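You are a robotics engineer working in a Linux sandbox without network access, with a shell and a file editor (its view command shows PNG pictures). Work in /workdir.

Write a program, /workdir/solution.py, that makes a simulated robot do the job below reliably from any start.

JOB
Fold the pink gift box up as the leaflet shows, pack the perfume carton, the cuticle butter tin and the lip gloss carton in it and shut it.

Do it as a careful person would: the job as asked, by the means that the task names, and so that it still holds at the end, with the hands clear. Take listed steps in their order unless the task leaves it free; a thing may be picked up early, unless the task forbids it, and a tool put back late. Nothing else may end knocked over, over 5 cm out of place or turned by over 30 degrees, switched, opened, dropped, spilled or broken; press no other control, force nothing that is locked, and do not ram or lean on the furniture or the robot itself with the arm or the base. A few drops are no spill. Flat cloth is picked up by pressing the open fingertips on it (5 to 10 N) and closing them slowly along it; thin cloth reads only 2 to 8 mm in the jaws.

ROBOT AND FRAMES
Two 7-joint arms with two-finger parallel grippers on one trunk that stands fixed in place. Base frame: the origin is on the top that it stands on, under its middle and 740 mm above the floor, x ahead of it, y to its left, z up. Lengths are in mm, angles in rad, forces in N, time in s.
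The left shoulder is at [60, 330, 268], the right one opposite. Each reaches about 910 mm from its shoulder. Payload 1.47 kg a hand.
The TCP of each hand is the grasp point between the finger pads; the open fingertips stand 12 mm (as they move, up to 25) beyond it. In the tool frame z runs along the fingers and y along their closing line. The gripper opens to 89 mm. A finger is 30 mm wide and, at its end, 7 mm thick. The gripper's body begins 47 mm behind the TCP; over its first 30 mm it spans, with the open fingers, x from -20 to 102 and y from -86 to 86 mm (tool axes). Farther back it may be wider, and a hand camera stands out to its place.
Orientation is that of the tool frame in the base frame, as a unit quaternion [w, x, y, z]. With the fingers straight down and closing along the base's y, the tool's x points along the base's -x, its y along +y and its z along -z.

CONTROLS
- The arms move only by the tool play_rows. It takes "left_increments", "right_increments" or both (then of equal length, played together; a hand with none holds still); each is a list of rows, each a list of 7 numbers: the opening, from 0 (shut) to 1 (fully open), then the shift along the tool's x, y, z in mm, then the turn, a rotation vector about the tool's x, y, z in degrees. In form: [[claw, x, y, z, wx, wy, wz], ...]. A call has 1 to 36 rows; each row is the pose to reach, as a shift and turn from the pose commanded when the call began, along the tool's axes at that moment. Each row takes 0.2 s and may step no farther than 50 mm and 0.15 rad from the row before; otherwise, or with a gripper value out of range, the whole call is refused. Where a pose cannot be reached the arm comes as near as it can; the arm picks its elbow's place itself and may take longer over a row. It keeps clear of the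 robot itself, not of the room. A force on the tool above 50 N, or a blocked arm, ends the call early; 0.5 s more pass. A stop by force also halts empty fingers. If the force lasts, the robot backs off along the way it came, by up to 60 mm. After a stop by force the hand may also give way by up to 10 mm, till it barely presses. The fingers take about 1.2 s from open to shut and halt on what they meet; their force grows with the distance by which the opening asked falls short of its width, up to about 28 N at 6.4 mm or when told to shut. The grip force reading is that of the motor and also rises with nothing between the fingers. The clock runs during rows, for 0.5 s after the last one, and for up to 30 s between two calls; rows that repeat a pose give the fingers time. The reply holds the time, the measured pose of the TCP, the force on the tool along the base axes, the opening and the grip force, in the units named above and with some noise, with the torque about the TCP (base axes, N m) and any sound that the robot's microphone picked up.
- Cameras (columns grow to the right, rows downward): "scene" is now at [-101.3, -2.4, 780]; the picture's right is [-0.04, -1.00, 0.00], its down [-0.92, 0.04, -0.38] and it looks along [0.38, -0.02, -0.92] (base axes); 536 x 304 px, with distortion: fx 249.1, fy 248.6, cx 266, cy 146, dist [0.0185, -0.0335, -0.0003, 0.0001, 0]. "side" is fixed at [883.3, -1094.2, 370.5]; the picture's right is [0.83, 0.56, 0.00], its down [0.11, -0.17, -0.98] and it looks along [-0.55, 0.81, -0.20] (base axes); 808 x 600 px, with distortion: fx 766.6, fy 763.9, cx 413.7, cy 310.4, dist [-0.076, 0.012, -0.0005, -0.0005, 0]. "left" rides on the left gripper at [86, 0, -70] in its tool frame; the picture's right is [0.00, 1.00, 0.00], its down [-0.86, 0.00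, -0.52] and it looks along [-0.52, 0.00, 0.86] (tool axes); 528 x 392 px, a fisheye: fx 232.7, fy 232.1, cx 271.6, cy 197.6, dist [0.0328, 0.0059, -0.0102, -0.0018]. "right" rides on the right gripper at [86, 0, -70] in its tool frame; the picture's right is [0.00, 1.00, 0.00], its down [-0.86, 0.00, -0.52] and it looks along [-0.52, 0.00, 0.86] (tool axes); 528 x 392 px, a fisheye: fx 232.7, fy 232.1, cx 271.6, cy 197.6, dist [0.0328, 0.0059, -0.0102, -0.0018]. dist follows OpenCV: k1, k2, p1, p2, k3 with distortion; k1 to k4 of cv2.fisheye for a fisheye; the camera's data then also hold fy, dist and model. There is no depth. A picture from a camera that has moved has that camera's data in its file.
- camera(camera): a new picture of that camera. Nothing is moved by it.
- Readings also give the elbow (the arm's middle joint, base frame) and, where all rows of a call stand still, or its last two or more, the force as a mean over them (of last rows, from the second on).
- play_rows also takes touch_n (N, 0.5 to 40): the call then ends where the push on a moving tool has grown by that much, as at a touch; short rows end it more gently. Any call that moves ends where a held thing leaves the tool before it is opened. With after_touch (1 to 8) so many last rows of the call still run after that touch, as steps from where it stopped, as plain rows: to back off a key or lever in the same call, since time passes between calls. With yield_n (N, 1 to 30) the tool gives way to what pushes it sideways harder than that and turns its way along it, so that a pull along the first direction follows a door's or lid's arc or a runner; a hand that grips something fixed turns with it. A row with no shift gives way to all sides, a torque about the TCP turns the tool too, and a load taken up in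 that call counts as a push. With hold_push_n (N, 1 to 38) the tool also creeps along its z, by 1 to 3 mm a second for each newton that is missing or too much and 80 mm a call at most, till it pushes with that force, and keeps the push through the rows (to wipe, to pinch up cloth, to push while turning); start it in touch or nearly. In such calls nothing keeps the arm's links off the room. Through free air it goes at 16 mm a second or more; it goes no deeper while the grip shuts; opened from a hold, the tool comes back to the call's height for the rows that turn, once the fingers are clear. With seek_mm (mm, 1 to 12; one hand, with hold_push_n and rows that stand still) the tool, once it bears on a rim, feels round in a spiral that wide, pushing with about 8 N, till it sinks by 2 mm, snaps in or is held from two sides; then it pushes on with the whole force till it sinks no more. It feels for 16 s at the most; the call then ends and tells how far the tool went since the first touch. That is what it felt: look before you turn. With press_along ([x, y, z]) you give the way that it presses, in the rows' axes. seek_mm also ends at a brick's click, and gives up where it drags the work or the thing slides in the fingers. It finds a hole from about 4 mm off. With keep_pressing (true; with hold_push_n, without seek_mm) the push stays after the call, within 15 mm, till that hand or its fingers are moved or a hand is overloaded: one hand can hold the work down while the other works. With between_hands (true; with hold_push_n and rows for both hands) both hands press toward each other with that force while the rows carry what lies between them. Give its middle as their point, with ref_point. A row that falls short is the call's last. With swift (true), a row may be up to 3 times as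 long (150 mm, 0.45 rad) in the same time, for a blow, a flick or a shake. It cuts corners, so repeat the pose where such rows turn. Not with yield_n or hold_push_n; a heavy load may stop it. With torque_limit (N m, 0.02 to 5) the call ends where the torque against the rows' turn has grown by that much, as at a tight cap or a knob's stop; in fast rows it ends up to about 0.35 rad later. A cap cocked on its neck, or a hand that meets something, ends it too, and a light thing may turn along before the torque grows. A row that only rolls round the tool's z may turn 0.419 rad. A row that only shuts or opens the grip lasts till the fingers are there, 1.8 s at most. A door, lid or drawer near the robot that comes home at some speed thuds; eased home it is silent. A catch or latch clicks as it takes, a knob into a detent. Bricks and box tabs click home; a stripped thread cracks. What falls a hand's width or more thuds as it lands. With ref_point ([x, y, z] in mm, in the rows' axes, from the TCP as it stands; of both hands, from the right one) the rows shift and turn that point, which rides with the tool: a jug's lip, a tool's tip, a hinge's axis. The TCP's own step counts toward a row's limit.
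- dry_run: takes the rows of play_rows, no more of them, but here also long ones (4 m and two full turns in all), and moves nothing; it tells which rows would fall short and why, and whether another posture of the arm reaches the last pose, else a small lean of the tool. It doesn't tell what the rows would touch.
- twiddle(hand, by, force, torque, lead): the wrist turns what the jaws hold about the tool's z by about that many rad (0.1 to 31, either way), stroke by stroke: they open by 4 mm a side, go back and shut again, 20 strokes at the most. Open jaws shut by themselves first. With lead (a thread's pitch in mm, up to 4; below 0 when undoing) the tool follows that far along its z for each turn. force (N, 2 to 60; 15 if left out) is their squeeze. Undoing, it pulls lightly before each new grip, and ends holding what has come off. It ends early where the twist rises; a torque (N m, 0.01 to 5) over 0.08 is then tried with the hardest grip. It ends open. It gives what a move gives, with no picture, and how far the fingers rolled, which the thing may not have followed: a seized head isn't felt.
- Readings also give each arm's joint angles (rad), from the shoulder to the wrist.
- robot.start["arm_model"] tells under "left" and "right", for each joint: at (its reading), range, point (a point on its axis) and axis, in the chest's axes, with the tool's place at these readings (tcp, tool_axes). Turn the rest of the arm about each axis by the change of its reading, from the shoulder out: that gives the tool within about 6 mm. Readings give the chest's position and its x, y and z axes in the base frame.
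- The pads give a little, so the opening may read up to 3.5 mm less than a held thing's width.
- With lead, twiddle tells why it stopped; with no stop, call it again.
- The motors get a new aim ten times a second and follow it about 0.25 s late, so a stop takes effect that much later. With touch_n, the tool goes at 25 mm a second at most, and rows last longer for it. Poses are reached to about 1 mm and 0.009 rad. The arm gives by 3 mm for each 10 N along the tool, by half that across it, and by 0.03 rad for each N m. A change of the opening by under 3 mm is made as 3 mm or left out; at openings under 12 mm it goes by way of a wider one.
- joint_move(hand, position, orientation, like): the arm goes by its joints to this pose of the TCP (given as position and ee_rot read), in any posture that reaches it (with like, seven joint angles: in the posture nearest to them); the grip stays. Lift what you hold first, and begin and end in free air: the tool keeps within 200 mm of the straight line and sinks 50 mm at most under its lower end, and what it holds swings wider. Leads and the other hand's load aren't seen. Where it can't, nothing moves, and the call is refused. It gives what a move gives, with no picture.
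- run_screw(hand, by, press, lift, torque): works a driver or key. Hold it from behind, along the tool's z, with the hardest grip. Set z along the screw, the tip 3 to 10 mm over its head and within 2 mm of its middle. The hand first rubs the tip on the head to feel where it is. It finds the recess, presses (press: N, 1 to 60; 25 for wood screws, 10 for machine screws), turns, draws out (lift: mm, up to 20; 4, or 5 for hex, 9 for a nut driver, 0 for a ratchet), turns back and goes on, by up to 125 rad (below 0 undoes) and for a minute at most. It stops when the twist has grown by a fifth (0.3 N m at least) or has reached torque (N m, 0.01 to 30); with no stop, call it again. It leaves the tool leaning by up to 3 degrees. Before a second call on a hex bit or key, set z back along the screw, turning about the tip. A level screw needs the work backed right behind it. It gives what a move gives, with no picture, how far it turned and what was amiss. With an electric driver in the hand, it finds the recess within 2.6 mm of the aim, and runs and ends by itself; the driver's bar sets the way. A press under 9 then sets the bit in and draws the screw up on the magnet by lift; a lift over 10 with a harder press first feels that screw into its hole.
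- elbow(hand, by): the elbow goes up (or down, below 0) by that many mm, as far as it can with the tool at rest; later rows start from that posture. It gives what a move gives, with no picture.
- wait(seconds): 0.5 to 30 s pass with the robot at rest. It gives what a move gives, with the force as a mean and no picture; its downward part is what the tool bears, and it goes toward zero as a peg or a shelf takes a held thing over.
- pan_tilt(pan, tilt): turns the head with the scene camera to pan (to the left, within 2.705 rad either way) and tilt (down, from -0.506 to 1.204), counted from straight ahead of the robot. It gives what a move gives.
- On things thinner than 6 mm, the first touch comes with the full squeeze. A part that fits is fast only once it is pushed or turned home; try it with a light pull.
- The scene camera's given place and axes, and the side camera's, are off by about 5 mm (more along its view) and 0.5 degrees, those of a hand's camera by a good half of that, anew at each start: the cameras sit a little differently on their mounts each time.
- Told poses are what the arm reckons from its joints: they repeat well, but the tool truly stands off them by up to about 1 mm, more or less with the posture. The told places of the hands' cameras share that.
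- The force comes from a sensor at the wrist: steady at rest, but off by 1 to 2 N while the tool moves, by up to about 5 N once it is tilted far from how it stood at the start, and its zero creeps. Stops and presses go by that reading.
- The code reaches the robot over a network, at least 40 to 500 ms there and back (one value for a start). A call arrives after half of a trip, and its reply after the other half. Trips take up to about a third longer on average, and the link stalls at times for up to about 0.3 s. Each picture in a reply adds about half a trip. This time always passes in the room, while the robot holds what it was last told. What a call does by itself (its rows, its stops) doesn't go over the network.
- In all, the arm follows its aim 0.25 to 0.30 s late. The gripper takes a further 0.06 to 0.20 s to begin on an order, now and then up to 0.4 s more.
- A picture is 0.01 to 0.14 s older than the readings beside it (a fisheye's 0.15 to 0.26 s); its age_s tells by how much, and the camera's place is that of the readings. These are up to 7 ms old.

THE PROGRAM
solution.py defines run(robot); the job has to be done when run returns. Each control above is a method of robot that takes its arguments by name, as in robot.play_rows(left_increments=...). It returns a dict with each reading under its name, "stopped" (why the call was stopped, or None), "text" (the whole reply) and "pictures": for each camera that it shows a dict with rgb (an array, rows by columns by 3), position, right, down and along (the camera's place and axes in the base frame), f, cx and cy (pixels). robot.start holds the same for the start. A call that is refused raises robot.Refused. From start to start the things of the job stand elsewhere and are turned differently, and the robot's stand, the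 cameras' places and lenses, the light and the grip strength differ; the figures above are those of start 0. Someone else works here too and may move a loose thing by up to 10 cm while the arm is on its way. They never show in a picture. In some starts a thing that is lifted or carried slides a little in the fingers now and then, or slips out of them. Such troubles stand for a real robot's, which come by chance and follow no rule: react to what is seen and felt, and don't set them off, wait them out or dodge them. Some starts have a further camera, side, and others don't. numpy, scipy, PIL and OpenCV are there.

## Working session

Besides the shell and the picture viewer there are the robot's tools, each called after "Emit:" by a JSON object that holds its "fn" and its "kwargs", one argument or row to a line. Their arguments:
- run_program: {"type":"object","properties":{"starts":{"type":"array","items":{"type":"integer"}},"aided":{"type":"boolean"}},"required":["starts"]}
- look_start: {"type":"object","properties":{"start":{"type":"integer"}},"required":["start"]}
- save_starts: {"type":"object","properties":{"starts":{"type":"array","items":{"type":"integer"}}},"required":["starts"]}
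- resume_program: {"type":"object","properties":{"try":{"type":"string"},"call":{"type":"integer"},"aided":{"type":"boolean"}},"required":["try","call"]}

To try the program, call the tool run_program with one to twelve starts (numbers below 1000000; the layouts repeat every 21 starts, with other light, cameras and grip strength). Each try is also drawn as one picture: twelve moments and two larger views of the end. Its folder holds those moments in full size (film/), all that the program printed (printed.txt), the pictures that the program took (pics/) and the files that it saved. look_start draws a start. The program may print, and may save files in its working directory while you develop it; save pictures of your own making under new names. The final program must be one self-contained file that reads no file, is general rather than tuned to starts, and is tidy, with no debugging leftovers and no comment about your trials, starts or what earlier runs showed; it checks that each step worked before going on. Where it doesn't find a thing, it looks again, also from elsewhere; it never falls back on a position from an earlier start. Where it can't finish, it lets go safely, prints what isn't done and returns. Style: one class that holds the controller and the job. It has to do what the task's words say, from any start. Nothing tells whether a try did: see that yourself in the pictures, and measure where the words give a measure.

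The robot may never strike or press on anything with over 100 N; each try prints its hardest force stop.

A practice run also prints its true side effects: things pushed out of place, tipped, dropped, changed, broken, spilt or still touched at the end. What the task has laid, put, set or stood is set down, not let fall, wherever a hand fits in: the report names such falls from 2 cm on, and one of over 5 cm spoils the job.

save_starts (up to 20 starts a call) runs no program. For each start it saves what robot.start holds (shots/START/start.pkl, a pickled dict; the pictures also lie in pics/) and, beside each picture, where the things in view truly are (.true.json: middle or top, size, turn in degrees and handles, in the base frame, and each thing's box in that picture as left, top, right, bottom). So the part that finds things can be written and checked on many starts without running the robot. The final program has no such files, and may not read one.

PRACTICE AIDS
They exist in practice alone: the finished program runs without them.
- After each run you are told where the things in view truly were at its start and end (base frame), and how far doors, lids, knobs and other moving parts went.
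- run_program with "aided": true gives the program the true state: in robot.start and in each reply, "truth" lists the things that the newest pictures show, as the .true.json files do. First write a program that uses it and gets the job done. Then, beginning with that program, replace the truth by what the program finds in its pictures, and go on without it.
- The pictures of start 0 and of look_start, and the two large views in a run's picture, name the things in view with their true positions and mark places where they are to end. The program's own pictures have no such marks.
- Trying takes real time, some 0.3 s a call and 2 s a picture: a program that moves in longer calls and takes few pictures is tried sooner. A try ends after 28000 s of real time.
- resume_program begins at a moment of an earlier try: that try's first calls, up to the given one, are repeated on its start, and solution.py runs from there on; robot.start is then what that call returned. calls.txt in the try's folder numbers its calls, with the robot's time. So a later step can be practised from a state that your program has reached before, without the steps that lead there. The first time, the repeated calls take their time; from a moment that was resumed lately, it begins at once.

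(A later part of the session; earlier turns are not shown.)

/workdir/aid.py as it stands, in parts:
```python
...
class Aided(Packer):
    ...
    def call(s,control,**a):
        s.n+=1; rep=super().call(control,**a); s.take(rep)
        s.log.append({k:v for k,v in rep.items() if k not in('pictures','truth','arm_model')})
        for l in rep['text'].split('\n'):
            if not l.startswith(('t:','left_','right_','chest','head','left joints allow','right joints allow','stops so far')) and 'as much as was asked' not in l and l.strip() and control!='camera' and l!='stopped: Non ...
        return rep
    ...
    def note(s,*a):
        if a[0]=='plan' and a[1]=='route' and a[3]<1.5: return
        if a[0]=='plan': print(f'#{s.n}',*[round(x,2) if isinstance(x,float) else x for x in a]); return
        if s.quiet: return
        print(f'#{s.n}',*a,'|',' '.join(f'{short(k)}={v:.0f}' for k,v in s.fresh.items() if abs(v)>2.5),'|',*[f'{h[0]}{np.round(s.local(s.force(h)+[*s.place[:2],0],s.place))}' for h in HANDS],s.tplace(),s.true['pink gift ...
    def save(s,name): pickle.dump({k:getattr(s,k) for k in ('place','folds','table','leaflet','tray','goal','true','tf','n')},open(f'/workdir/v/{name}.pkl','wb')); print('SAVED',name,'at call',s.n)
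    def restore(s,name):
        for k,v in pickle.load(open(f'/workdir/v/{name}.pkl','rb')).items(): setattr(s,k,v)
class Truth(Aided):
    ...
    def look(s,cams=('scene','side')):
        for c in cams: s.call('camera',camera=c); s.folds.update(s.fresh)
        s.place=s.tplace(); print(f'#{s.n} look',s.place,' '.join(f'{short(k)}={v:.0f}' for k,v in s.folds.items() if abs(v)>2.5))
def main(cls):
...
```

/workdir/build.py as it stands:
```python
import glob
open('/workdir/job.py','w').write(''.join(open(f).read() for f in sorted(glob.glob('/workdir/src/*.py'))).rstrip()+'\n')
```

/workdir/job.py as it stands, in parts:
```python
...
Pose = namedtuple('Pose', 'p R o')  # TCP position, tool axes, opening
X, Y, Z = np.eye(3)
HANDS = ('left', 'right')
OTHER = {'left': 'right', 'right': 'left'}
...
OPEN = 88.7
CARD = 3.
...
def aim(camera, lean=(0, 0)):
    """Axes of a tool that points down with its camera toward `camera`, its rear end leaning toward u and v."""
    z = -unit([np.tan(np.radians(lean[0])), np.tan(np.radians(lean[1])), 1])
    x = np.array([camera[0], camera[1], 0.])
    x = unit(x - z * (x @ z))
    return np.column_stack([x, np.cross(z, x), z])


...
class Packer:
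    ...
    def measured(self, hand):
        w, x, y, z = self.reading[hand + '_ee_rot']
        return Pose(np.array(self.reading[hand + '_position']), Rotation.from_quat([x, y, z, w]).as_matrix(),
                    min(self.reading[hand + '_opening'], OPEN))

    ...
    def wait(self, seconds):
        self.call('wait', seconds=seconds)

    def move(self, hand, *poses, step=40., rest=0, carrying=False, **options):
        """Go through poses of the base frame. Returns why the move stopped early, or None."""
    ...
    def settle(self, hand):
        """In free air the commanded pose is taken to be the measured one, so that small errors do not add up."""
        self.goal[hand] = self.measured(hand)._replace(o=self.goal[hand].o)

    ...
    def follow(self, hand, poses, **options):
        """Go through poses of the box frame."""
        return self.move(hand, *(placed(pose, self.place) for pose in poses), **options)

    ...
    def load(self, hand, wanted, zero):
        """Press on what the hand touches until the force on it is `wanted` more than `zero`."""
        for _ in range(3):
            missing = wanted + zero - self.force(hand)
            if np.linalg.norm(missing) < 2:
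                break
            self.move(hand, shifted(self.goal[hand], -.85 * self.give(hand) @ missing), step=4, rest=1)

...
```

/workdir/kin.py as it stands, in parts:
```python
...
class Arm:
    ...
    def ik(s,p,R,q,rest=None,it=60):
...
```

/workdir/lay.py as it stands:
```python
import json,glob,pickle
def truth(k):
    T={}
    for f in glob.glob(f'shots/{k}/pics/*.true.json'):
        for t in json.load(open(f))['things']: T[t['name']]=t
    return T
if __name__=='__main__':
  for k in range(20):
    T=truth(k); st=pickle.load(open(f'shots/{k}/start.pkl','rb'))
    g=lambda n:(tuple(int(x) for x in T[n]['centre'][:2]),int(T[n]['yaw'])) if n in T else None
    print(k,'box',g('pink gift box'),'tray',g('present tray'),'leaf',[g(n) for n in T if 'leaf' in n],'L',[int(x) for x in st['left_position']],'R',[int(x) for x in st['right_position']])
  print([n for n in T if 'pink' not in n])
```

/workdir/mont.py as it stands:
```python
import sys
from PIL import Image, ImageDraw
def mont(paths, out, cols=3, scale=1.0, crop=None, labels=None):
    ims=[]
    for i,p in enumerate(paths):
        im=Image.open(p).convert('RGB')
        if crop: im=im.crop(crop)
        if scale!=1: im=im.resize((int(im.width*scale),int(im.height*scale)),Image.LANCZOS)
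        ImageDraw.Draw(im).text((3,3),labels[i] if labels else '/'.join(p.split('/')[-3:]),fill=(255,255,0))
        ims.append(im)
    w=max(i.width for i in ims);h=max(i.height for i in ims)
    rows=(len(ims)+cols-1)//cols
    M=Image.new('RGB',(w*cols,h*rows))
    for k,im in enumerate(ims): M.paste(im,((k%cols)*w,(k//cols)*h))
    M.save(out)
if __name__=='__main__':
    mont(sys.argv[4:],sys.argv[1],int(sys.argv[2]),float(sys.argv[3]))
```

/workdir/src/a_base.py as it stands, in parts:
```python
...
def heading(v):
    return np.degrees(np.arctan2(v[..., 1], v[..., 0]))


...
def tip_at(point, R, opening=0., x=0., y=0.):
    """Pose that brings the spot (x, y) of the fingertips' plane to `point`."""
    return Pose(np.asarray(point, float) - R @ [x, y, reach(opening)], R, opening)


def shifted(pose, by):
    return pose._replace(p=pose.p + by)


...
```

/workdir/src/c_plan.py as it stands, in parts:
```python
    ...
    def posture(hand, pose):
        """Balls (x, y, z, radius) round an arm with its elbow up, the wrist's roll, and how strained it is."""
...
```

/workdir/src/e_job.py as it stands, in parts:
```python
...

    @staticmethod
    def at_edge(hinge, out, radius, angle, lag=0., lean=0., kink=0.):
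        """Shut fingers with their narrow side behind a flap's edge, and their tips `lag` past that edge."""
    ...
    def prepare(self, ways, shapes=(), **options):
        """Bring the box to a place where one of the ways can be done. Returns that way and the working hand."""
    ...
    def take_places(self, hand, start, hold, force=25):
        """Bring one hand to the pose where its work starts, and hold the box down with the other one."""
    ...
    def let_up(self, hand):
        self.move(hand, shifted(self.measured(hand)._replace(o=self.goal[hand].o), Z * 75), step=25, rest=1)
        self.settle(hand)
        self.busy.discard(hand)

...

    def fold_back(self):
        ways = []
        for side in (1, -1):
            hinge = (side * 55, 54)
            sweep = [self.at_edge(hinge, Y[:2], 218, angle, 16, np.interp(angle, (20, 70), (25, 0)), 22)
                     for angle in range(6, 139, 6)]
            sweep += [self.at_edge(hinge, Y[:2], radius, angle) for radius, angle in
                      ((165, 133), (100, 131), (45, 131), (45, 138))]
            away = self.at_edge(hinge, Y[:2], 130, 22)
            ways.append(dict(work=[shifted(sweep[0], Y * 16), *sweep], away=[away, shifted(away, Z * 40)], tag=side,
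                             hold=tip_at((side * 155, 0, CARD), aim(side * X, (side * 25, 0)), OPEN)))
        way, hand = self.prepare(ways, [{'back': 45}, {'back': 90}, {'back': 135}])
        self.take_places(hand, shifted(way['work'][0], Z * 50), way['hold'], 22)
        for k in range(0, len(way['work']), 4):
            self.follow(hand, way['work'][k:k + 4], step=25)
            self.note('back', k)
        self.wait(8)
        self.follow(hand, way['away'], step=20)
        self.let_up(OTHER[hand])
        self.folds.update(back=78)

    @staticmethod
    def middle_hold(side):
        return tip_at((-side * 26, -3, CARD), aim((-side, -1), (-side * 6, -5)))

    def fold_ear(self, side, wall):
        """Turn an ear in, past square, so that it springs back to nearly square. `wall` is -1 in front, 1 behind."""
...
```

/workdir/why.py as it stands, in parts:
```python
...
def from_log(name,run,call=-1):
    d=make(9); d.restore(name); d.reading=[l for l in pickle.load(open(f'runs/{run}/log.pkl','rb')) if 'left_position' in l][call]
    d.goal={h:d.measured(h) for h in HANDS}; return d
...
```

Emit:
{"fn": "resume_program", "kwargs": {
  "try": "034_start9",
  "call": 81,
  "aided": true
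}}

```text
start 9: the program ran to its end; ended at 572 s after 32 calls; force stops 0; side effects: gift right inner is still touched; picture: runs/035_start9/film.png
truly, at the start (base frame, mm): pink gift box middle [184.0, -114.0, 2.0], turned 56.0 degrees; perfume carton middle [505.0, 158.0, 13.0], turned -65.0 degrees; pink gift box inside top [181.0, -111.0, 3.0], turned 56.0 degrees; cuticle butter tin middle [432.0, 125.0, 13.0], turned -65.0 degrees; lip gloss carton middle [569.0, 187.0, 13.0], turned -65.0 degrees; pink gift box right front ear middle [318.0, -66.0, 2.0], turned to -0.0 degrees (shut 90.0, open 0.0); present tray middle [496.0, 154.0, 5.0], turned -65.0 degrees; pink gift box front wall middle [255.0, -161.0, 2.0], turned to 0.0 degrees (shut 90.0, open 0.0); pink gift box right outer wall middle [254.0, -10.0, 2.0], turned to -0.0 degrees (shut 90.0, open 0.0); pink gift box right wall top middle [273.0, 19.0, 2.0], turned to 0.0 degrees (shut 90.0, open 0.0); pink gift box right inner wall middle [292.0, 48.0, 2.0], turned to 0.0 degrees (shut 90.0, open 0.0); pink gift box left front ear middle [191.0, -255.0, 2.0], turned to -0.0 degrees (shut 90.0, open 0.0); pink gift box right back ear middle [178.0, 28.0, 2.0], turned to 0.0 degrees (shut 90.0, open 0.0); pink gift box back wall middle [113.0, -66.0, 2.0], turned to -0.0 degrees (shut 90.0, open 0.0); pink gift box left outer wall middle [115.0, -218.0, 2.0], turned to -0.0 degrees (shut 90.0, open 0.0)
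truly, at the end (base frame, mm): pink gift box middle [135.0, -128.0, 2.0], turned -44.0 degrees; perfume carton middle [505.0, 158.0, 13.0], turned -65.0 degrees; pink gift box inside top [138.0, -125.0, 3.0], turned -44.0 degrees; cuticle butter tin middle [432.0, 125.0, 13.0], turned -65.0 degrees; lip gloss carton middle [569.0, 187.0, 13.0], turned -65.0 degrees; pink gift box right wall top middle [249.0, -240.0, 1.0], turned to -0.7 degrees (shut 90.0, open 0.0); pink gift box right inner wall middle [274.0, -264.0, 1.0], turned to 0.7 degrees (shut 90.0, open 0.0); pink gift box right outer wall middle [225.0, -216.0, 2.0], turned to -0.0 degrees (shut 90.0, open 0.0); pink gift box right front ear middle [175.0, -250.0, 31.0], turned to -6.4 degrees (shut 90.0, open 0.0); pink gift box right back ear middle [266.0, -158.0, 27.0], turned to 0.2 degrees (shut 90.0, open 0.0); pink gift box tuck flap middle [239.0, -22.0, 170.0], turned to 24.2 degrees (shut 90.0, open 0.0); pink gift box right lid wing middle [292.0, -119.0, 99.0], turned to 0.2 degrees (shut 90.0, open 0.0); pink gift box lid middle [217.0, -45.0, 99.0], turned to 1.0 degrees (shut 90.0, open 0.0); pink gift box front wall middle [95.0, -169.0, 33.0], turned to 84.2 degrees (shut 90.0, open 0.0); pink gift box back wall middle [185.0, -77.0, 28.0], turned to 56.8 degrees (shut 90.0, open 0.0); pink gift box left lid wing middle [142.0, 29.0, 99.0], turned to 0.1 degrees (shut 90.0, open 0.0)
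truly, parts that move: pink gift box right front ear turns from 90 (shut) to 0 (open) degrees: -0 at the start, -6.7 to -0 on the way, -6.4 at the end; pink gift box front wall turns from 90 (shut) to 0 (open) degrees: 0 at the start, 0 to 89.8 on the way, 84.2 at the end; pink gift box right outer wall turns from 90 (shut) to 0 (open) degrees: -0 at the start, -1.9 to 0.3 on the way, -0 at the end; pink gift box right wall top turns from 90 (shut) to 0 (open) degrees: 0 at the start, -0.8 to 0.5 on the way, -0.7 at the end; pink gift box right inner wall turns from 90 (shut) to 0 (open) degrees: 0 at the start, 0 to 1.2 on the way, 0.7 at the end; pink gift box left front ear turns from 90 (shut) to 0 (open) degrees: -0 at the start, -6.7 to -0 on the way, -6.7 at the end; pink gift box right back ear turns from 90 (shut) to 0 (open) degrees: 0 at the start, 0 to 0.2 on the way, 0.2 at the end; pink gift box back wall turns from 90 (shut) to 0 (open) degrees: -0 at the start, -0 to 121.8 on the way, 56.8 at the end
=-7 tuck=24 front=84 back=57 | l[-0. -0. -0.] r[-4.  0. 22.] [ 135. -128.  -45.] 0
#58 5s | fe+=-7 tuck=24 front=84 back=57 | l[ 0. -0.  0.] r[-3.  0. 22.] [ 135. -128.  -45.] 0
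#60 pushed | tuck=24 fe+=-7 lid=5 back=105 front=84 | l[0. 0. 0.] r[-3.  0. 22.] [ 135. -128.  -45.] 0
#61 wait | tuck=24 fe+=-7 lid=5 back=105 front=84 | l[-0.  0.  0.] r[-3. -0. 22.] [ 135. -128.  -45.] 0
#62 released | fe+=-7 tuck=24 front=84 back=57 | l[ 0. -0. -0.] r[-3. -0. 22.] [ 135. -128.  -45.] 0
#63 5s | fe+=-7 tuck=24 front=84 back=57 | l[-0. -0. -0.] r[-3. -0. 22.] [ 135. -128.  -45.] 0
#65 pushed | tuck=24 fe+=-7 lid=5 back=105 front=84 | l[ 0.  0. -0.] r[-3. -0. 22.] [ 135. -128.  -45.] 0
#66 wait | tuck=24 fe+=-7 lid=5 back=105 front=84 | l[0. 0. 0.] r[-2. -1. 22.] [ 135. -128.  -45.] 0
#67 released | fe+=-7 tuck=24 front=84 back=57 | l[-0. -0.  0.] r[-2. -1. 22.] [ 135. -128.  -45.] 0
#68 5s | fe+=-7 tuck=24 front=84 back=57 | l[-0. -0. -0.] r[-2. -1. 22.] [ 135. -128.  -45.] 0
#70 pushed | tuck=24 fe+=-7 lid=5 back=105 front=84 | l[-0.  0.  0.] r[-2. -1. 22.] [ 135. -128.  -45.] 0
#71 wait | tuck=24 fe+=-7 lid=5 back=105 front=84 | l[-0.  0.  0.] r[-2. -1. 21.] [ 135. -128.  -45.] 0
#72 wait | tuck=24 fe+=-7 lid=5 back=105 front=84 | l[0. 0. 0.] r[-1. -1. 21.] [ 135. -128.  -45.] 0
#73 released | fe+=-7 tuck=24 front=84 back=57 | l[-0. -0. -0.] r[-2. -1. 23.] [ 135. -128.  -45.] 0
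#74 5s | fe+=-7 tuck=24 front=84 back=57 | l[ 0. -1.  0.] r[-2. -1. 23.] [ 135. -128.  -45.] 0
#76 pushed | tuck=24 fe+=-7 lid=5 back=105 front=84 | l[-0. -0.  0.] r[-2. -1. 23.] [ 135. -128.  -45.] 0
#77 wait | tuck=24 fe+=-6 lid=5 back=105 front=84 | l[-0. -0.  0.] r[-2. -1. 22.] [ 135. -128.  -44.] 0
#78 wait | tuck=24 fe+=-6 lid=5 back=105 front=84 | l[ 0.  0. -0.] r[-1. -1. 22.] [ 135. -128.  -44.] 0
#79 wait | tuck=24 fe+=-6 lid=5 back=105 front=84 | l[ 0.  0. -0.] r[-1. -1. 22.] [ 135. -128.  -44.] 0
#80 wait | tuck=24 fe+=-6 lid=5 back=105 front=84 | l[ 0. -0. -0.] r[-1. -1. 22.] [ 135. -128.  -44.] 0
#81 released | fe+=-6 tuck=24 front=84 back=57 | l[ 0. -1. -0.] r[-1. -1. 21.] [ 135. -128.  -44.] 0
#82 5s | fe+=-6 tuck=24 front=84 back=57 | l[ 0. -1. -0.] r[-1. -1. 22.] [ 135. -128.  -44.] 0
#85 rest | fe+=-6 tuck=24 front=84 back=57 | l[ 0. -1. -0.] r[-1. -0. 21.] [ 135. -128.  -44.] 0
#86 rest | fe+=-6 tuck=24 front=84 back=57 | l[-0. -1. -0.] r[-1. -1. 21.] [ 135. -128.  -44.] 0
#87 rest | fe+=-6 tuck=24 front=84 back=57 | l[-0. -1. -0.] r[-1. -0. 22.] [ 135. -128.  -44.] 0
```

```bash
cd /workdir
python - <<'E'
from why import *
import kin
d=from_log('s9b','034_start9')
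for h in HANDS:
    b=d.posture(h,d.measured(h))[0]; print(h,d.measured(h).p,'elbow true',d.reading[h+'_elbow'],'model',b[24,:3], 'wrist',b[16,:3],'hub',b[15,:3])
a,b=[d.posture(h,d.measured(h))[0] for h in HANDS]
G=np.linalg.norm(a[:,None,:3]-b[None,:,:3],axis=-1)-a[:,None,3]-b[None,:,3]; print(G.min(),np.unravel_index(G.argmin(),G.shape))
for l in pickle.load(open('runs/034_start9/log.pkl','rb')):
    if 'left_position' in l:
        d.reading=l; print(*[(np.round(np.linalg.norm(d.posture(h,d.measured(h))[0][24,:3]-l[h+'_elbow'])).item(),round(l[h+'_joint angles'][2],1)) for h in HANDS],end=' | ')
E
cat kin.py
```

```text
left [ 123.4 -216.   174.5] elbow true [179.2, 197.0, 506.0] model [ 76.1 191.9 531.2] wrist [ 114.7 -139.4  421.2] hub [ 123.5 -214.9  424.5]
right [ 248.4 -241.4   19.3] elbow true [65.9, -360.1, 564.0] model [  61.9 -329.7  565.7] wrist [ 249.5 -304.7  269.9] hub [ 321.4 -314.7  246.9]
7.530244849506232 (np.int64(10), np.int64(32))
(33.0, 0.7) (29.0, -0.4) | (33.0, 0.7) (29.0, -0.4) | (61.0, 0.8) (29.0, -0.4) | (76.0, 0.7) (29.0, -0.4) | (77.0, 0.7) (29.0, -0.4) | (117.0, 0.8) (29.0, -0.4) | (117.0, 0.8) (29.0, -0.4) | (112.0, 0.9) (29.0, -0.4) | (111.0, 0.6) (29.0, -0.4) | (113.0, 0.6) (29.0, -0.4) | (113.0, 0.6) (5.0, -0.1) | (113.0, 0.6) (15.0, -0.2) | (113.0, 0.6) (16.0, -0.1) | (113.0, 0.6) (15.0, -0.1) | (242.0, 1.2) (15.0, -0.1) | (96.0, 1.1) (15.0, -0.1) | (89.0, 1.2) (15.0, -0.1) | (89.0, 1.2) (15.0, -0.1) | (130.0, 1.1) (14.0, -0.1) | (130.0, 1.1) (14.0, -0.1) | (148.0, 0.8) (14.0, -0.1) | (147.0, 0.8) (5.0, -0.2) | (147.0, 0.8) (17.0, -0.3) | (147.0, 0.8) (18.0, -0.3) | (117.0, 0.9) (18.0, -0.3) | (117.0, 0.9) (18.0, -0.3) | (122.0, 0.9) (18.0, -0.3) | (122.0, 0.9) (18.0, -0.3) | (155.0, 1.0) (18.0, -0.3) | (155.0, 1.0) (18.0, -0.3) | (145.0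, 1.1) (18.0, -0.3) | (216.0, 2.3) (18.0, -0.3) | (215.0, 2.3) (18.0, -0.3) | (215.0, 2.3) (64.0, -0.4) | (215.0, 2.3) (64.0, -0.4) | (215.0, 2.3) (37.0, -0.5) | (215.0, 2.3) (31.0, -0.5) | (215.0, 2.3) (30.0, -0.5) | (201.0, 1.3) (31.0, -0.5) | (201.0, 1.3) (31.0, -0.5) | (202.0, 1.3) (31.0, -0.5) | (153.0, 1.6) (31.0, -0.5) | (90.0, 1.8) (31.0, -0.5) | (39.0, 1.5) (31.0, -0.5) | (84.0, 1.2) (31.0, -0.5) | (106.0, 1.0) (31.0, -0.5) | import numpy as np, pickle
from scipy.spatial.transform import Rotation as Rot
def rod(a,t):
    K=np.array([[0,-a[2],a[1]],[a[2],0,-a[0]],[-a[1],a[0],0]]); return np.eye(3)+np.sin(t)*K+(1-np.cos(t))*K@K
class Arm:
    def __init__(s,start,h):
        m=start['arm_model'][h]; C=np.array(start['chest axes']).T; c=np.array(start['chest position'])
        s.at=np.array(m['at']); s.rng=np.array(m['range']); s.pt=np.array(m['point'])@C.T+c; s.ax=np.array(m['axis'])@C.T
        s.ax/=np.linalg.norm(s.ax,axis=1)[:,None]
        s.tcp=C@m['tcp']+c; s.R0=C@np.array(m['tool_axes']).T
    def fk(s,q):
        R=np.eye(3); t=np.zeros(3); P=[];A=[]
        for i in range(7):
            P.append(R@s.pt[i]+t); A.append(R@s.ax[i])
            Ri=rod(s.ax[i],q[i]-s.at[i]); t=R@(s.pt[i]-Ri@s.pt[i])+t; R=R@Ri
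        return R@s.tcp+t,R@s.R0,np.array(P),np.array(A)
    def ik(s,p,R,q,rest=None,it=60):
        q=np.array(q,float)
        for k in range(it):
            pc,Rc,P,A=s.fk(q)
            e=np.r_[(p-pc)/300,Rot.from_matrix(R@Rc.T).as_rotvec()]
            J=np.vstack([np.cross(A,pc-P).T/300,A.T]); Ji=J.T@np.linalg.inv(J@J.T+1e-4*np.eye(6))
            dq=Ji@e
            if rest is not None and k<it-8: dq+=(np.eye(7)-Ji@J)@rest(q)*0.4
            m=np.abs(dq).max()
            q=np.clip(q+dq*min(1,0.3/max(m,1e-9)),s.rng[:,0],s.rng[:,1])
            if m<1e-4: break
        return q,np.linalg.norm(e[:3])*300+np.linalg.norm(e[3:])*100
if __name__=='__main__':
    np.set_printoptions(precision=2,suppress=True)
    st=pickle.load(open('shots/0/start.pkl','rb'))
    for h in ('left','right'):
        a=Arm(st,h); p,R,P,A=a.fk(np.zeros(7)); print(p,R,P,A,sep='\n')
    for k in range(20):
        st=pickle.load(open(f'shots/{k}/start.pkl','rb')); print(k,st['left_position'],st['left_joint angles'],st['right_position'],st['right_joint angles'],st['head pan, tilt'])
```

```bash
cd /workdir && python - <<'E'
from why import *
d=from_log('s9b','034_start9')
np.set_printoptions(precision=2)
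print(np.array(d.robot.start['arm_model']['left']['range']).T, d.robot.start['left_joint angles'])
last=None
for n,l in enumerate(pickle.load(open('runs/034_start9/log.pkl','rb'))):
    if 'left_position' in l:
        d.reading=l; h='left'; P=d.measured(h)
        if last is not None and np.linalg.norm(P.p-last)<40: continue
        last=P.p
        b,roll,_=d.posture(h,P)
        print(n+30,P.p.round(),'bear',int(heading(P.p-SHOULDER[h])),'roll',int(roll),np.array(l[h+'_joint angles']),(l[h+'_elbow']-b[24,:3]).round())
E
```

```text
[[-3.05 -2.02 -3.05 -0.05 -3.05 -1.66 -3.05]
 [ 3.05  2.06  3.05  3.16  3.05  3.11  3.05]] [0.033, -0.07, 0.195, 1.838, 0.014, 1.372, -2.916]
30 [227. -24.  95.] bear -64 roll 90 [ 0.41 -0.17  0.7   2.69  0.98  0.44  1.18] [-27. -19.  -1.]
32 [ 276. -100.  109.] bear -63 roll 117 [ 0.29  0.3   0.85  2.15 -0.31  0.82  2.29] [55. 26. -7.]
33 [ 276. -100.   58.] bear -63 roll 118 [ 0.37  0.41  0.75  2.17 -0.44  0.7   2.38] [ 67.  34. -11.]
35 [ 270. -180.   59.] bear -67 roll 68 [ 0.45  0.69  0.84  1.86 -0.65  0.89  1.61] [105.  43. -30.]
37 [ 270. -179.  109.] bear -67 roll 68 [ 0.39  0.61  0.92  1.84 -0.58  0.99  1.57] [101.  39. -27.]
40 [365. 154. 290.] bear -29 roll 0 [-0.28 -0.56  0.64  2.27  0.34  1.36 -0.33] [ -42. -101.  -18.]
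46 [280. 174.  77.] bear -35 roll 124 [-0.46 -0.93  1.22  2.84  1.04  1.06  1.43] [-123. -183. -100.]
47 [280. 174.  30.] bear -35 roll 125 [-0.32 -0.36  1.13  2.92  0.73  0.5   1.69] [-58. -75. -16.]
50 [278. 148.  67.] bear -39 roll 130 [-0.22 -0.53  1.05  2.85  0.72  0.72  1.76] [-82. -97. -29.]
52 [280. 188. 103.] bear -32 roll 123 [-0.15 -0.73  0.83  2.89  0.67  0.91  1.65] [ -72. -123.  -37.]
58 [ 270. -186.  107.] bear -67 roll 69 [ 0.4   0.64  0.94  1.81 -0.61  1.01  1.61] [106.  40. -30.]
60 [ 270. -185.   59.] bear -67 roll 69 [ 0.44  0.71  0.86  1.83 -0.67  0.92  1.64] [109.  45. -32.]
62 [ 121. -189.   59.] bear -83 roll 38 [ 0.52  0.74  1.05  1.96 -0.81  0.94  1.21] [146.  17. -49.]
64 [ 121. -189.  109.] bear -83 roll 38 [ 0.46  0.65  1.14  1.95 -0.71  1.02  1.15] [138.  11. -42.]
67 [152.  -7. 289.] bear -74 roll 0 [-0.6   0.84  2.26  2.24 -0.61  1.52  0.59] [206.   1. -66.]
74 [388.  50.  81.] bear -40 roll 59 [-0.77  0.76  1.34  2.29 -0.44  0.82  1.65] [ 92. 163. -73.]
77 [340.   0. 152.] bear -49 roll 81 [-0.8   0.55  1.64  2.3  -0.38  0.9   1.88] [106. 102. -42.]
78 [287. -52. 210.] bear -59 roll 102 [-0.72  0.33  1.83  2.17 -0.33  1.07  2.07] [ 79.  43. -14.]
79 [ 229. -110.  232.] bear -68 roll 114 [-0.29  0.14  1.55  2.02 -0.16  1.12  2.11] [36. 13. -3.]
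80 [ 170. -169.  216.] bear -77 roll 122 [ 0.27  0.36  1.21  1.88 -0.36  1.16  2.4 ] [ 82.  12. -14.]
81 [ 123. -216.  174.] bear -83 roll 128 [ 0.58  0.54  1.05  1.78 -0.51  1.13  2.58] [103.   5. -25.]
```

```bash
cd /workdir && cat > solution.py <<'E'
import sys; sys.path.insert(0,'/workdir')
from aid import *
import kin
@main(Truth)
def run(d):
    d.restore('s9b'); d.goal={h:d.measured(h) for h in HANDS}; d.place=np.array([135,-128,-45.]); d.goal['left']=d.goal['left']._replace(o=0)
    np.set_printoptions(precision=2)
    h='left'; A=kin.Arm(pickle.load(open('/workdir/shots/9/start.pkl','rb')),h)
    def st(tag):
        P=d.measured(h); b=d.posture(h,P)[0]; print(tag,round(d.reading['t'],1),P.p,np.array(d.reading[h+'_joint angles']),(d.reading[h+'_elbow']-b[24,:3]).round())
    def jm(P):
        q=np.array(d.reading[h+'_joint angles']); q[0]+=q[2]; q[2]=0
        q,e=A.ik(P.p,P.R,q,rest=lambda q:np.array([0,0,-q[2]*3,0,0,0,0]),it=100); print('like',q,round(e,2))
        x,y,z,w=Rotation.from_matrix(P.R).as_quat()
        r=d.call('joint_move',hand=h,position=P.p.tolist(),orientation=[w,x,y,z],like=q.tolist()); d.settle(h); st('jm')
    st('0')
    d.call('elbow',hand=h,by=300); st('elbow'); d.settle(h)
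    jm(d.goal[h])
    P=d.goal[h]; d.move(h,P,rest=10); st('rest')
    d.move(h,shifted(P,-Z*100)); st('down'); d.move(h,P); st('up')
    jm(Pose(np.array([330,150,290.]),aim(X),0))
    jm(Pose(np.array([280,-100,220.]),aim(X),0))
    P=d.goal[h]; d.move(h,shifted(P,-Z*100)); st('down'); d.move(h,shifted(P,Y*200)); st('side');d.move(h,shifted(P,Y*200+X*200)); st('out');d.move(h,P); st('back')
    d.move(h,P._replace(R=aim(Y))); st('roll'); d.move(h,P._replace(R=aim(-Y))); st('roll')
E
```

```text
(no output)
```

Emit:
{"fn": "resume_program", "kwargs": {
  "try": "034_start9",
  "call": 68,
  "aided": true
}}

```text
start 9: the program ran to its end; ended at 196 s after 13 calls; force stops 0; side effects: none; picture: runs/036_start9/film.png
truly, at the start (base frame, mm): pink gift box middle [184.0, -114.0, 2.0], turned 56.0 degrees; perfume carton middle [505.0, 158.0, 13.0], turned -65.0 degrees; pink gift box inside top [181.0, -111.0, 3.0], turned 56.0 degrees; cuticle butter tin middle [432.0, 125.0, 13.0], turned -65.0 degrees; lip gloss carton middle [569.0, 187.0, 13.0], turned -65.0 degrees; pink gift box right front ear middle [318.0, -66.0, 2.0], turned to -0.0 degrees (shut 90.0, open 0.0); present tray middle [496.0, 154.0, 5.0], turned -65.0 degrees; pink gift box front wall middle [255.0, -161.0, 2.0], turned to 0.0 degrees (shut 90.0, open 0.0); pink gift box right outer wall middle [254.0, -10.0, 2.0], turned to -0.0 degrees (shut 90.0, open 0.0); pink gift box right wall top middle [273.0, 19.0, 2.0], turned to 0.0 degrees (shut 90.0, open 0.0); pink gift box right inner wall middle [292.0, 48.0, 2.0], turned to 0.0 degrees (shut 90.0, open 0.0); pink gift box left front ear middle [191.0, -255.0, 2.0], turned to -0.0 degrees (shut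 90.0, open 0.0); pink gift box right back ear middle [178.0, 28.0, 2.0], turned to 0.0 degrees (shut 90.0, open 0.0); pink gift box back wall middle [113.0, -66.0, 2.0], turned to -0.0 degrees (shut 90.0, open 0.0); pink gift box left outer wall middle [115.0, -218.0, 2.0], turned to -0.0 degrees (shut 90.0, open 0.0)
truly, at the end (base frame, mm): pink gift box middle [135.0, -127.0, 2.0], turned -45.0 degrees; perfume carton middle [505.0, 158.0, 13.0], turned -65.0 degrees; pink gift box inside top [138.0, -124.0, 3.0], turned -45.0 degrees; cuticle butter tin middle [432.0, 125.0, 13.0], turned -65.0 degrees; lip gloss carton middle [569.0, 187.0, 13.0], turned -65.0 degrees; pink gift box right back ear middle [275.0, -147.0, 2.0], turned to 0.2 degrees (shut 90.0, open 0.0); pink gift box right lid wing middle [329.0, -81.0, 2.0], turned to 0.3 degrees (shut 90.0, open 0.0); pink gift box back wall middle [195.0, -66.0, 2.0], turned to 0.0 degrees (shut 90.0, open 0.0); pink gift box lid middle [254.0, -7.0, 2.0], turned to -0.0 degrees (shut 90.0, open 0.0); pink gift box right outer wall middle [224.0, -215.0, 2.0], turned to 0.1 degrees (shut 90.0, open 0.0); pink gift box tuck flap middle [309.0, 49.0, 12.0], turned to 22.8 degrees (shut 90.0, open 0.0); pink gift box right wall top middle [248.0, -239.0, 2.0], turned to -0.0 degrees (shut 90.0, open 0.0); pink gift box right front ear middle [173.0, -249.0, 31.0], turned to -6.7 degrees (shut 90.0, open 0.0); pink gift box front wall middle [95.0, -167.0, 33.0], turned to 84.6 degrees (shut 90.0, open 0.0); pink gift box right inner wall middle [273.0, -264.0, 2.0], turned to -0.0 degrees (shut 90.0, open 0.0); pink gift box left lid wing middle [180.0, 68.0, 2.0], turned to 0.1 degrees (shut 90.0, open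 0.0)
truly, parts that move: pink gift box right front ear turns from 90 (shut) to 0 (open) degrees: -0 at the start, -6.7 to -0 on the way, -6.7 at the end; pink gift box front wall turns from 90 (shut) to 0 (open) degrees: 0 at the start, 0 to 89.8 on the way, 84.6 at the end; pink gift box right outer wall turns from 90 (shut) to 0 (open) degrees: -0 at the start, -0 to 0.2 on the way, 0.1 at the end; pink gift box right wall top turns from 90 (shut) to 0 (open) degrees: 0 at the start, 0 to 0 on the way, -0 at the end; pink gift box right inner wall turns from 90 (shut) to 0 (open) degrees: 0 at the start, 0 to 0 on the way, -0 at the end; pink gift box left front ear turns from 90 (shut) to 0 (open) degrees: -0 at the start, -6.7 to -0 on the way, -6.7 at the end; pink gift box right back ear turns from 90 (shut) to 0 (open) degrees: 0 at the start, 0 to 0.2 on the way, 0.2 at the end; pink gift box back wall turns from 90 (shut) to 0 (open) degrees: -0 at the start, -0 to 0.2 on the way, 0 at the end
0 160.9 [150.8  -8.6 290.2] [-0.59  0.83  2.26  2.24 -0.61  1.52  0.59] [204.   1. -67.]
   ! 56 left hand out of reach, approached as far as the arm can: row 1
elbow 162.6 [150.5  -8.4 289.8] [-1.51  0.46  2.88  2.29 -0.12  1.3   0.11] [38.  8. -3.]
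like [ 1.31 -0.44 -0.    2.29  0.    1.29 -0.  ] 0.0
   ! 57 the left upper arm leant on something, up to 6 N
jm 166.9 [150.4  -8.6 289.8] [ 1.26 -0.44  0.04  2.29  0.02  1.29 -0.02] [-5. -2.  0.]
rest 170.2 [150.3  -8.6 289.7] [ 1.26 -0.44  0.04  2.29  0.02  1.29 -0.02] [-5. -2.  0.]
down 171.5 [151.1  -8.5 190.1] [ 1.25 -0.36  0.06  2.51  0.02  0.99 -0.02] [-6. -2.  0.]
up 172.8 [150.3  -7.8 289.6] [ 1.26 -0.44  0.04  2.29  0.02  1.29 -0.02] [-5. -2. -1.]
like [ 0.59 -0.53 -0.    2.35 -0.    1.32  0.59] 0.0
jm 174.7 [330.  150.2 290.2] [ 0.58 -0.53  0.01  2.35  0.01  1.32  0.58] [-1. -1. -1.]
like [ 1.1   0.05  0.    2.   -0.    1.09  1.1 ] 0.0
jm 177.0 [280.6 -99.8 219.8] [ 0.99  0.05  0.11  2.   -0.01  1.09  1.1 ] [1. 1. 0.]
down 178.3 [ 280.3 -100.3  120.7] [ 1.07  0.18  0.03  2.14 -0.01  0.81  1.1 ] [ 1.  1. -0.]
side 181.0 [280.5  99.9 219.6] [ 0.91 -0.52 -0.09  2.54 -0.05  1.11  0.85] [10.  9.  0.]
out 183.5 [479.4  99.2 219.3] [ 0.81  0.04 -0.3   2.02  0.01  1.08  0.49] [-2. -3.  0.]
back 186.6 [ 280.1 -100.4  220.3] [ 1.07  0.05  0.03  2.   -0.    1.09  1.1 ] [-0. -0.  0.]
roll 189.9 [ 280.  -100.3  219.8] [1.07 0.05 0.02 2.   0.   1.09 2.67] [ 1. -0.  0.]
roll 195.6 [ 279.8 -100.2  219.8] [ 0.94  0.05  0.16  2.01 -0.01  1.08 -0.47] [2. 1. 0.]
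```

```bash
cd /workdir && ls runs/036_start9/film | head -20; python mont.py v/a.png 3 1 $(ls runs/036_start9/film/*.png | sed -n '1p;4p;5p;6p;8p;12p'); grep -h -A12 '"gift box leaflet"' shots/2/pics/000_scene.true.json | head -30; cat shots/2/pics/000_scene.true.json | cut -c1-1200
```

```text
00_73s.png
01_78s.png
02_91s.png
03_98s.png
04_115s.png
05_123s.png
06_137s.png
07_144s.png
08_161s.png
09_170s.png
10_196s.png
11_196s.png
{"time_s": 0.0, "things": [{"name": "pink gift box", "centre": [100.0, -158.0, 2.0], "size": [186.0, 108.0, 3.0], "yaw": -94.0, "tilt": 0, "foot_top_z": [0.0, 3.0], "box": [222, 155, 284, 212]}, {"name": "perfume carton", "centre": [186.0, -546.0, 13.0], "size": [70.0, 36.0, 18.0], "yaw": -83.0, "tilt": 0, "foot_top_z": [4.0, 22.0]}, {"name": "pink gift box inside", "top": [104.0, -158.0, 3.0], "size": [142.0, 81.0], "yaw": -94.0}, {"name": "cuticle butter tin", "centre": [107.0, -556.0, 13.0], "size": [47.0, 47.0, 17.0], "yaw": -83.0, "tilt": 0, "foot_top_z": [4.0, 21.0]}, {"name": "lip gloss carton", "centre": [256.0, -538.0, 13.0], "size": [95.0, 20.0, 17.0], "yaw": -83.0, "tilt": 0, "foot_top_z": [4.0, 21.0]}, {"name": "gift box leaflet", "centre": [492.0, -152.0, 133.0], "size": [420.0, 193.0, 265.0], "yaw": -94.0, "tilt": 0, "foot_top_z": [0.0, 265.0], "box": [82, 18, 233, 158]}, {"name": "present tray", "centre": [177.0, -548.0, 5.0], "size": [130.0, 240.0, 10.0], "yaw": -83.0, "tilt": 0, "foot_top_z": [0.0, 10.0]}, {"name": "pink gift box left lid wing", "centre": [277.0, -65.0, 2.0], "handles": [[289.0, -43.0, 2.0]], "moves": "turns", "axis": [1.0, -0.07, 0.0], "pivot": [273.0, -88.0, 2.0], "now": 0.0, "shut_open": [90.0, 0.0], "box": [189, 149, 213, 171]}, {"name": "pink gift box tuck flap", "centre": [349.0, -175.0, 2.0], "handles":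 [[369.0, -177.0, 2.0]], "moves": "turns", "axis": [-0.07, -1.0, 0.0], "pivot": [321.0, -173.0, 2.0], "now": -0.0, "shut_open": [90.0, 0.0], "box": [194, 116, 234, 147]}, {"name": "pink gift box lid", "centre": [269.0, -170.0, 2.0], "moves": "turns", "axis": [-0.07, -1.0, 0.0], "pivot": [217.0, -166.0, 2.0], "now": -0.0, "shut_open": [90.0, 0.0], "box": [198, 124, 252, 169]}, {"name": "pink gift box left back ear", "centre": [192.0, -50.0, 2.0], "handles": [[189.0, -32.0, 2.0]], "moves": "turns", "axis": [1.0, -0.07, 0.0], "pivot": [192.0, -74.0, 2.0], "now": 0.0, "shut_open": [90.0, 0.0], "box": [202, 172, 222, 192]}, {"name": "pink gift box right inner wall", "centre": [87.0, -352.0, 2.0], "handles": [[85.0, -375.0, 2.0]], "moves": "turns", "axis": [-1.0, 0.07, 0.0], "pivot": [89.0, -321.0, 2.0], "now": 0.0, "shut_open": [90.0, 0.0]}, {"name": "pink gift box back wall", "centre": [186.0, -164.0, 2.0], "moves": "turns", "axis": [-0.07, -1.0, 0.0], "pivot": [154.0, -162.0, 2.0], "now": -0.0, "shut_open": [90.0, 0.0], "box": [212, 142, 264, 185]}, {"name": "pink gift box right wall top", "centre": [89.0, -318.0, 2.0], "moves": "turns", "axis": [-1.0, 0.07, 0.0], "pivot": [90.0, -314.0, 2.0], "now": 0.0, "shut_open": [90.0, 0.0]}, {"name": "pink gift box right lid wing", "centre": [262.0, -275.0, 2.0], "handles": [[271.0, -298.0, 2.0]], "moves": "turns", "axis": [-1.0, 0.07, 0.0], "pivot": [262.0, -251.0, 2.0], "now": 0.0, "shut_open": [90.0, 0.0], "box": [237, 122, 256, 143]}, {"name": "pink gift box right outer wall", "centre": [92.0, -283.0, 2.0], "moves": "turns", "axis": [-1.0, 0.07, 0.0], "pivot": [94.0, -251.0, 2.0], "now": -0.0, "shut_open": [90.0, 0.0], "box": [265, 144, 290, 178]}]}
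{"time_s": 0.0, "things": [{"name": "pink gift box", "centre": [100.0, -158.0, 2.0], "size": [186.0, 108.0, 3.0], "yaw": -94.0, "tilt": 0, "foot_top_z": [0.0, 3.0], "box": [222, 155, 284, 212]}, {"name": "perfume carton", "centre": [186.0, -546.0, 13.0], "size": [70.0, 36.0, 18.0], "yaw": -83.0, "tilt": 0, "foot_top_z": [4.0, 22.0]}, {"name": "pink gift box inside", "top": [104.0, -158.0, 3.0], "size": [142.0, 81.0], "yaw": -94.0}, {"name": "cuticle butter tin", "centre": [107.0, -556.0, 13.0], "size": [47.0, 47.0, 17.0], "yaw": -83.0, "tilt": 0, "foot_top_z": [4.0, 21.0]}, {"name": "lip gloss carton", "centre": [256.0, -538.0, 13.0], "size": [95.0, 20.0, 17.0], "yaw": -83.0, "tilt": 0, "foot_top_z": [4.0, 21.0]}, {"name": "gift box leaflet", "centre": [492.0, -152.0, 133.0], "size": [420.0, 193.0, 265.0], "yaw": -94.0, "tilt": 0, "foot_top_z": [0.0, 265.0], "box": [82, 18, 233, 158]}, {"name": "present tray", "centre": [177.0, -548.0, 5.0], "size": [130.0, 240.0, 10.0], "yaw": -83.0, "tilt": 0, "foot_top_z": [0.0, 10.0]}, {"name": "pink gift box left lid wing", "centre": [277.0, -65.0, 2.0], "handles": [[289.0, -43.0, 2.0]], "moves": "turns", "axis": [1.0, -0.07, 0.0], "pivot": [2
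```

View /workdir/v/a.png

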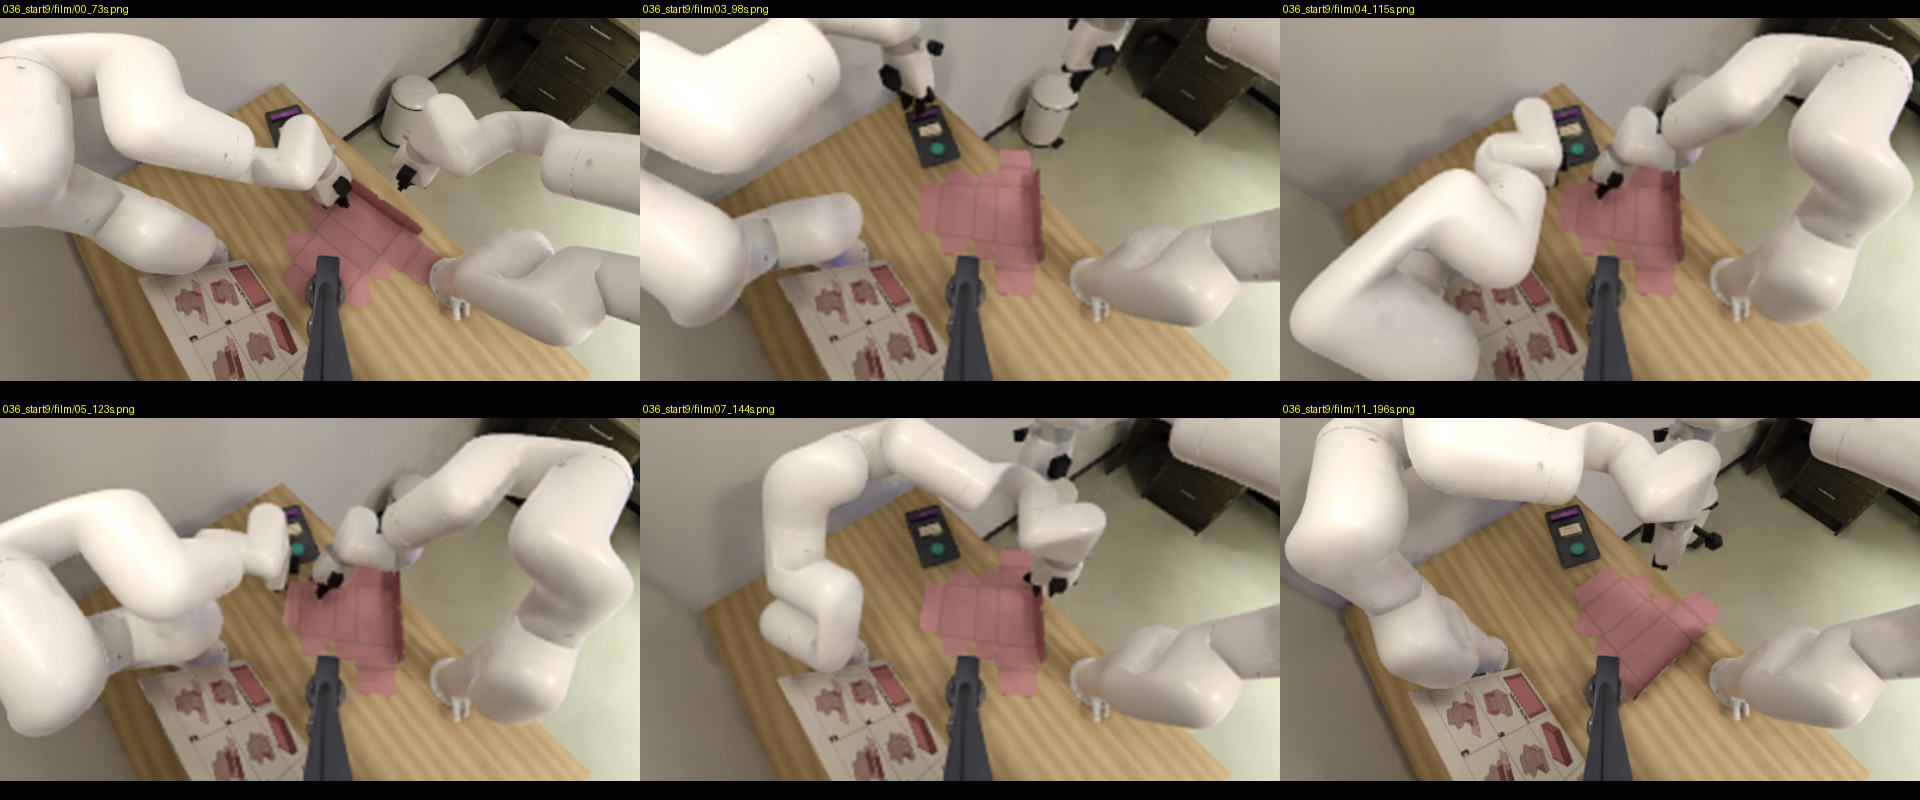

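```bash
cd /workdir
python - <<'E'
s=open('src/e_job.py').read()
a=s.index("    def fold_back(self):"); b=s.index("    @staticmethod\n    def middle_hold")
s=s[:a]+'''    def fold_back(self):
        """Swing the back wall over by the lid, which stands on it like a lever."""
        ways = []
        for side, u, (spot, lean) in itertools.product((1, -1), (0, 55), ((155, 25), (203, 6))):
            hinge = (side * u, 54)
            sweep = [self.at_edge(hinge, Y[:2], 218, angle, 16, np.interp(angle, (20, 60), (25, 18)), -60)
                     for angle in range(6, 91, 6)]
            sweep += [self.at_edge(hinge, Y[:2], radius, angle, 0, max(114 - angle, 0), -60) for radius, angle in
                      ((190, 96), (150, 102), (110, 108), (90, 116), (80, 126), (75, 134), (75, 141))]
            away = [sweep[-4], self.at_edge(hinge, Y[:2], 150, 85, 0, 25, -60),
                    self.at_edge(hinge, Y[:2], 240, 55, 0, 15, -60)]
            ways.append(dict(work=[shifted(sweep[0], Y * 16), *sweep], away=away, tag=(side, u, spot),
                             hold=tip_at((side * spot, 0, CARD), aim(side * X, (side * lean, 0)), OPEN)))
        way, hand = self.prepare(ways, [{'back': 45}, {'back': 90}, {'back': 135}])
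        self.take_places(hand, shifted(way['work'][0], Z * 50), way['hold'], 22)
        for k in range(0, len(way['work']), 3):
            self.follow(hand, way['work'][k:k + 3], step=25)
            self.note('back', k)
        self.wait(8)
        self.follow(hand, way['away'], step=20)
        self.let_up(OTHER[hand])
        self.folds.update(back=78)

'''+s[b:]
open('src/e_job.py','w').write(s)
E
python build.py; python offline.py 9 | head -3;  python offline.py 2 | head -3; cat > solution.py <<'E'
import sys; sys.path.insert(0,'/workdir')
from aid import *
@main(Truth)
def run(d):
    d.restore('s9b')
    d.fold_back(); d.look(); d.save('s9c')
    d.fold_ear(1,-1); d.look(); d.save('s9d')
    d.fold_ear(1,1); d.look(); d.save('s9e')
E
```

```text
fold_front ()   4.16 right [ 210. -100.   56.] (1, array([1., 0., 0.])) left 1.0 s
lift_tuck ()   0.99 left [ 235. -125.    0.] (45, array([1., 0., 0.]), 15) left 1.2 s
fold_back ()   2.6 left [ 135. -150.  -30.] (1, 0, 155) left 2.5 s
fold_front ()   32.79 right [210. 175. -94.] (1, array([1., 0., 0.])) left 0.3 s
lift_tuck ()   0.97 left [185. 200. -90.] (-45, array([-1., -0., -0.]), 15) right 2.1 s
fold_back ()   2.82 right [ 210.  175. -165.] (-1, 0, 155) right 4.3 s
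```

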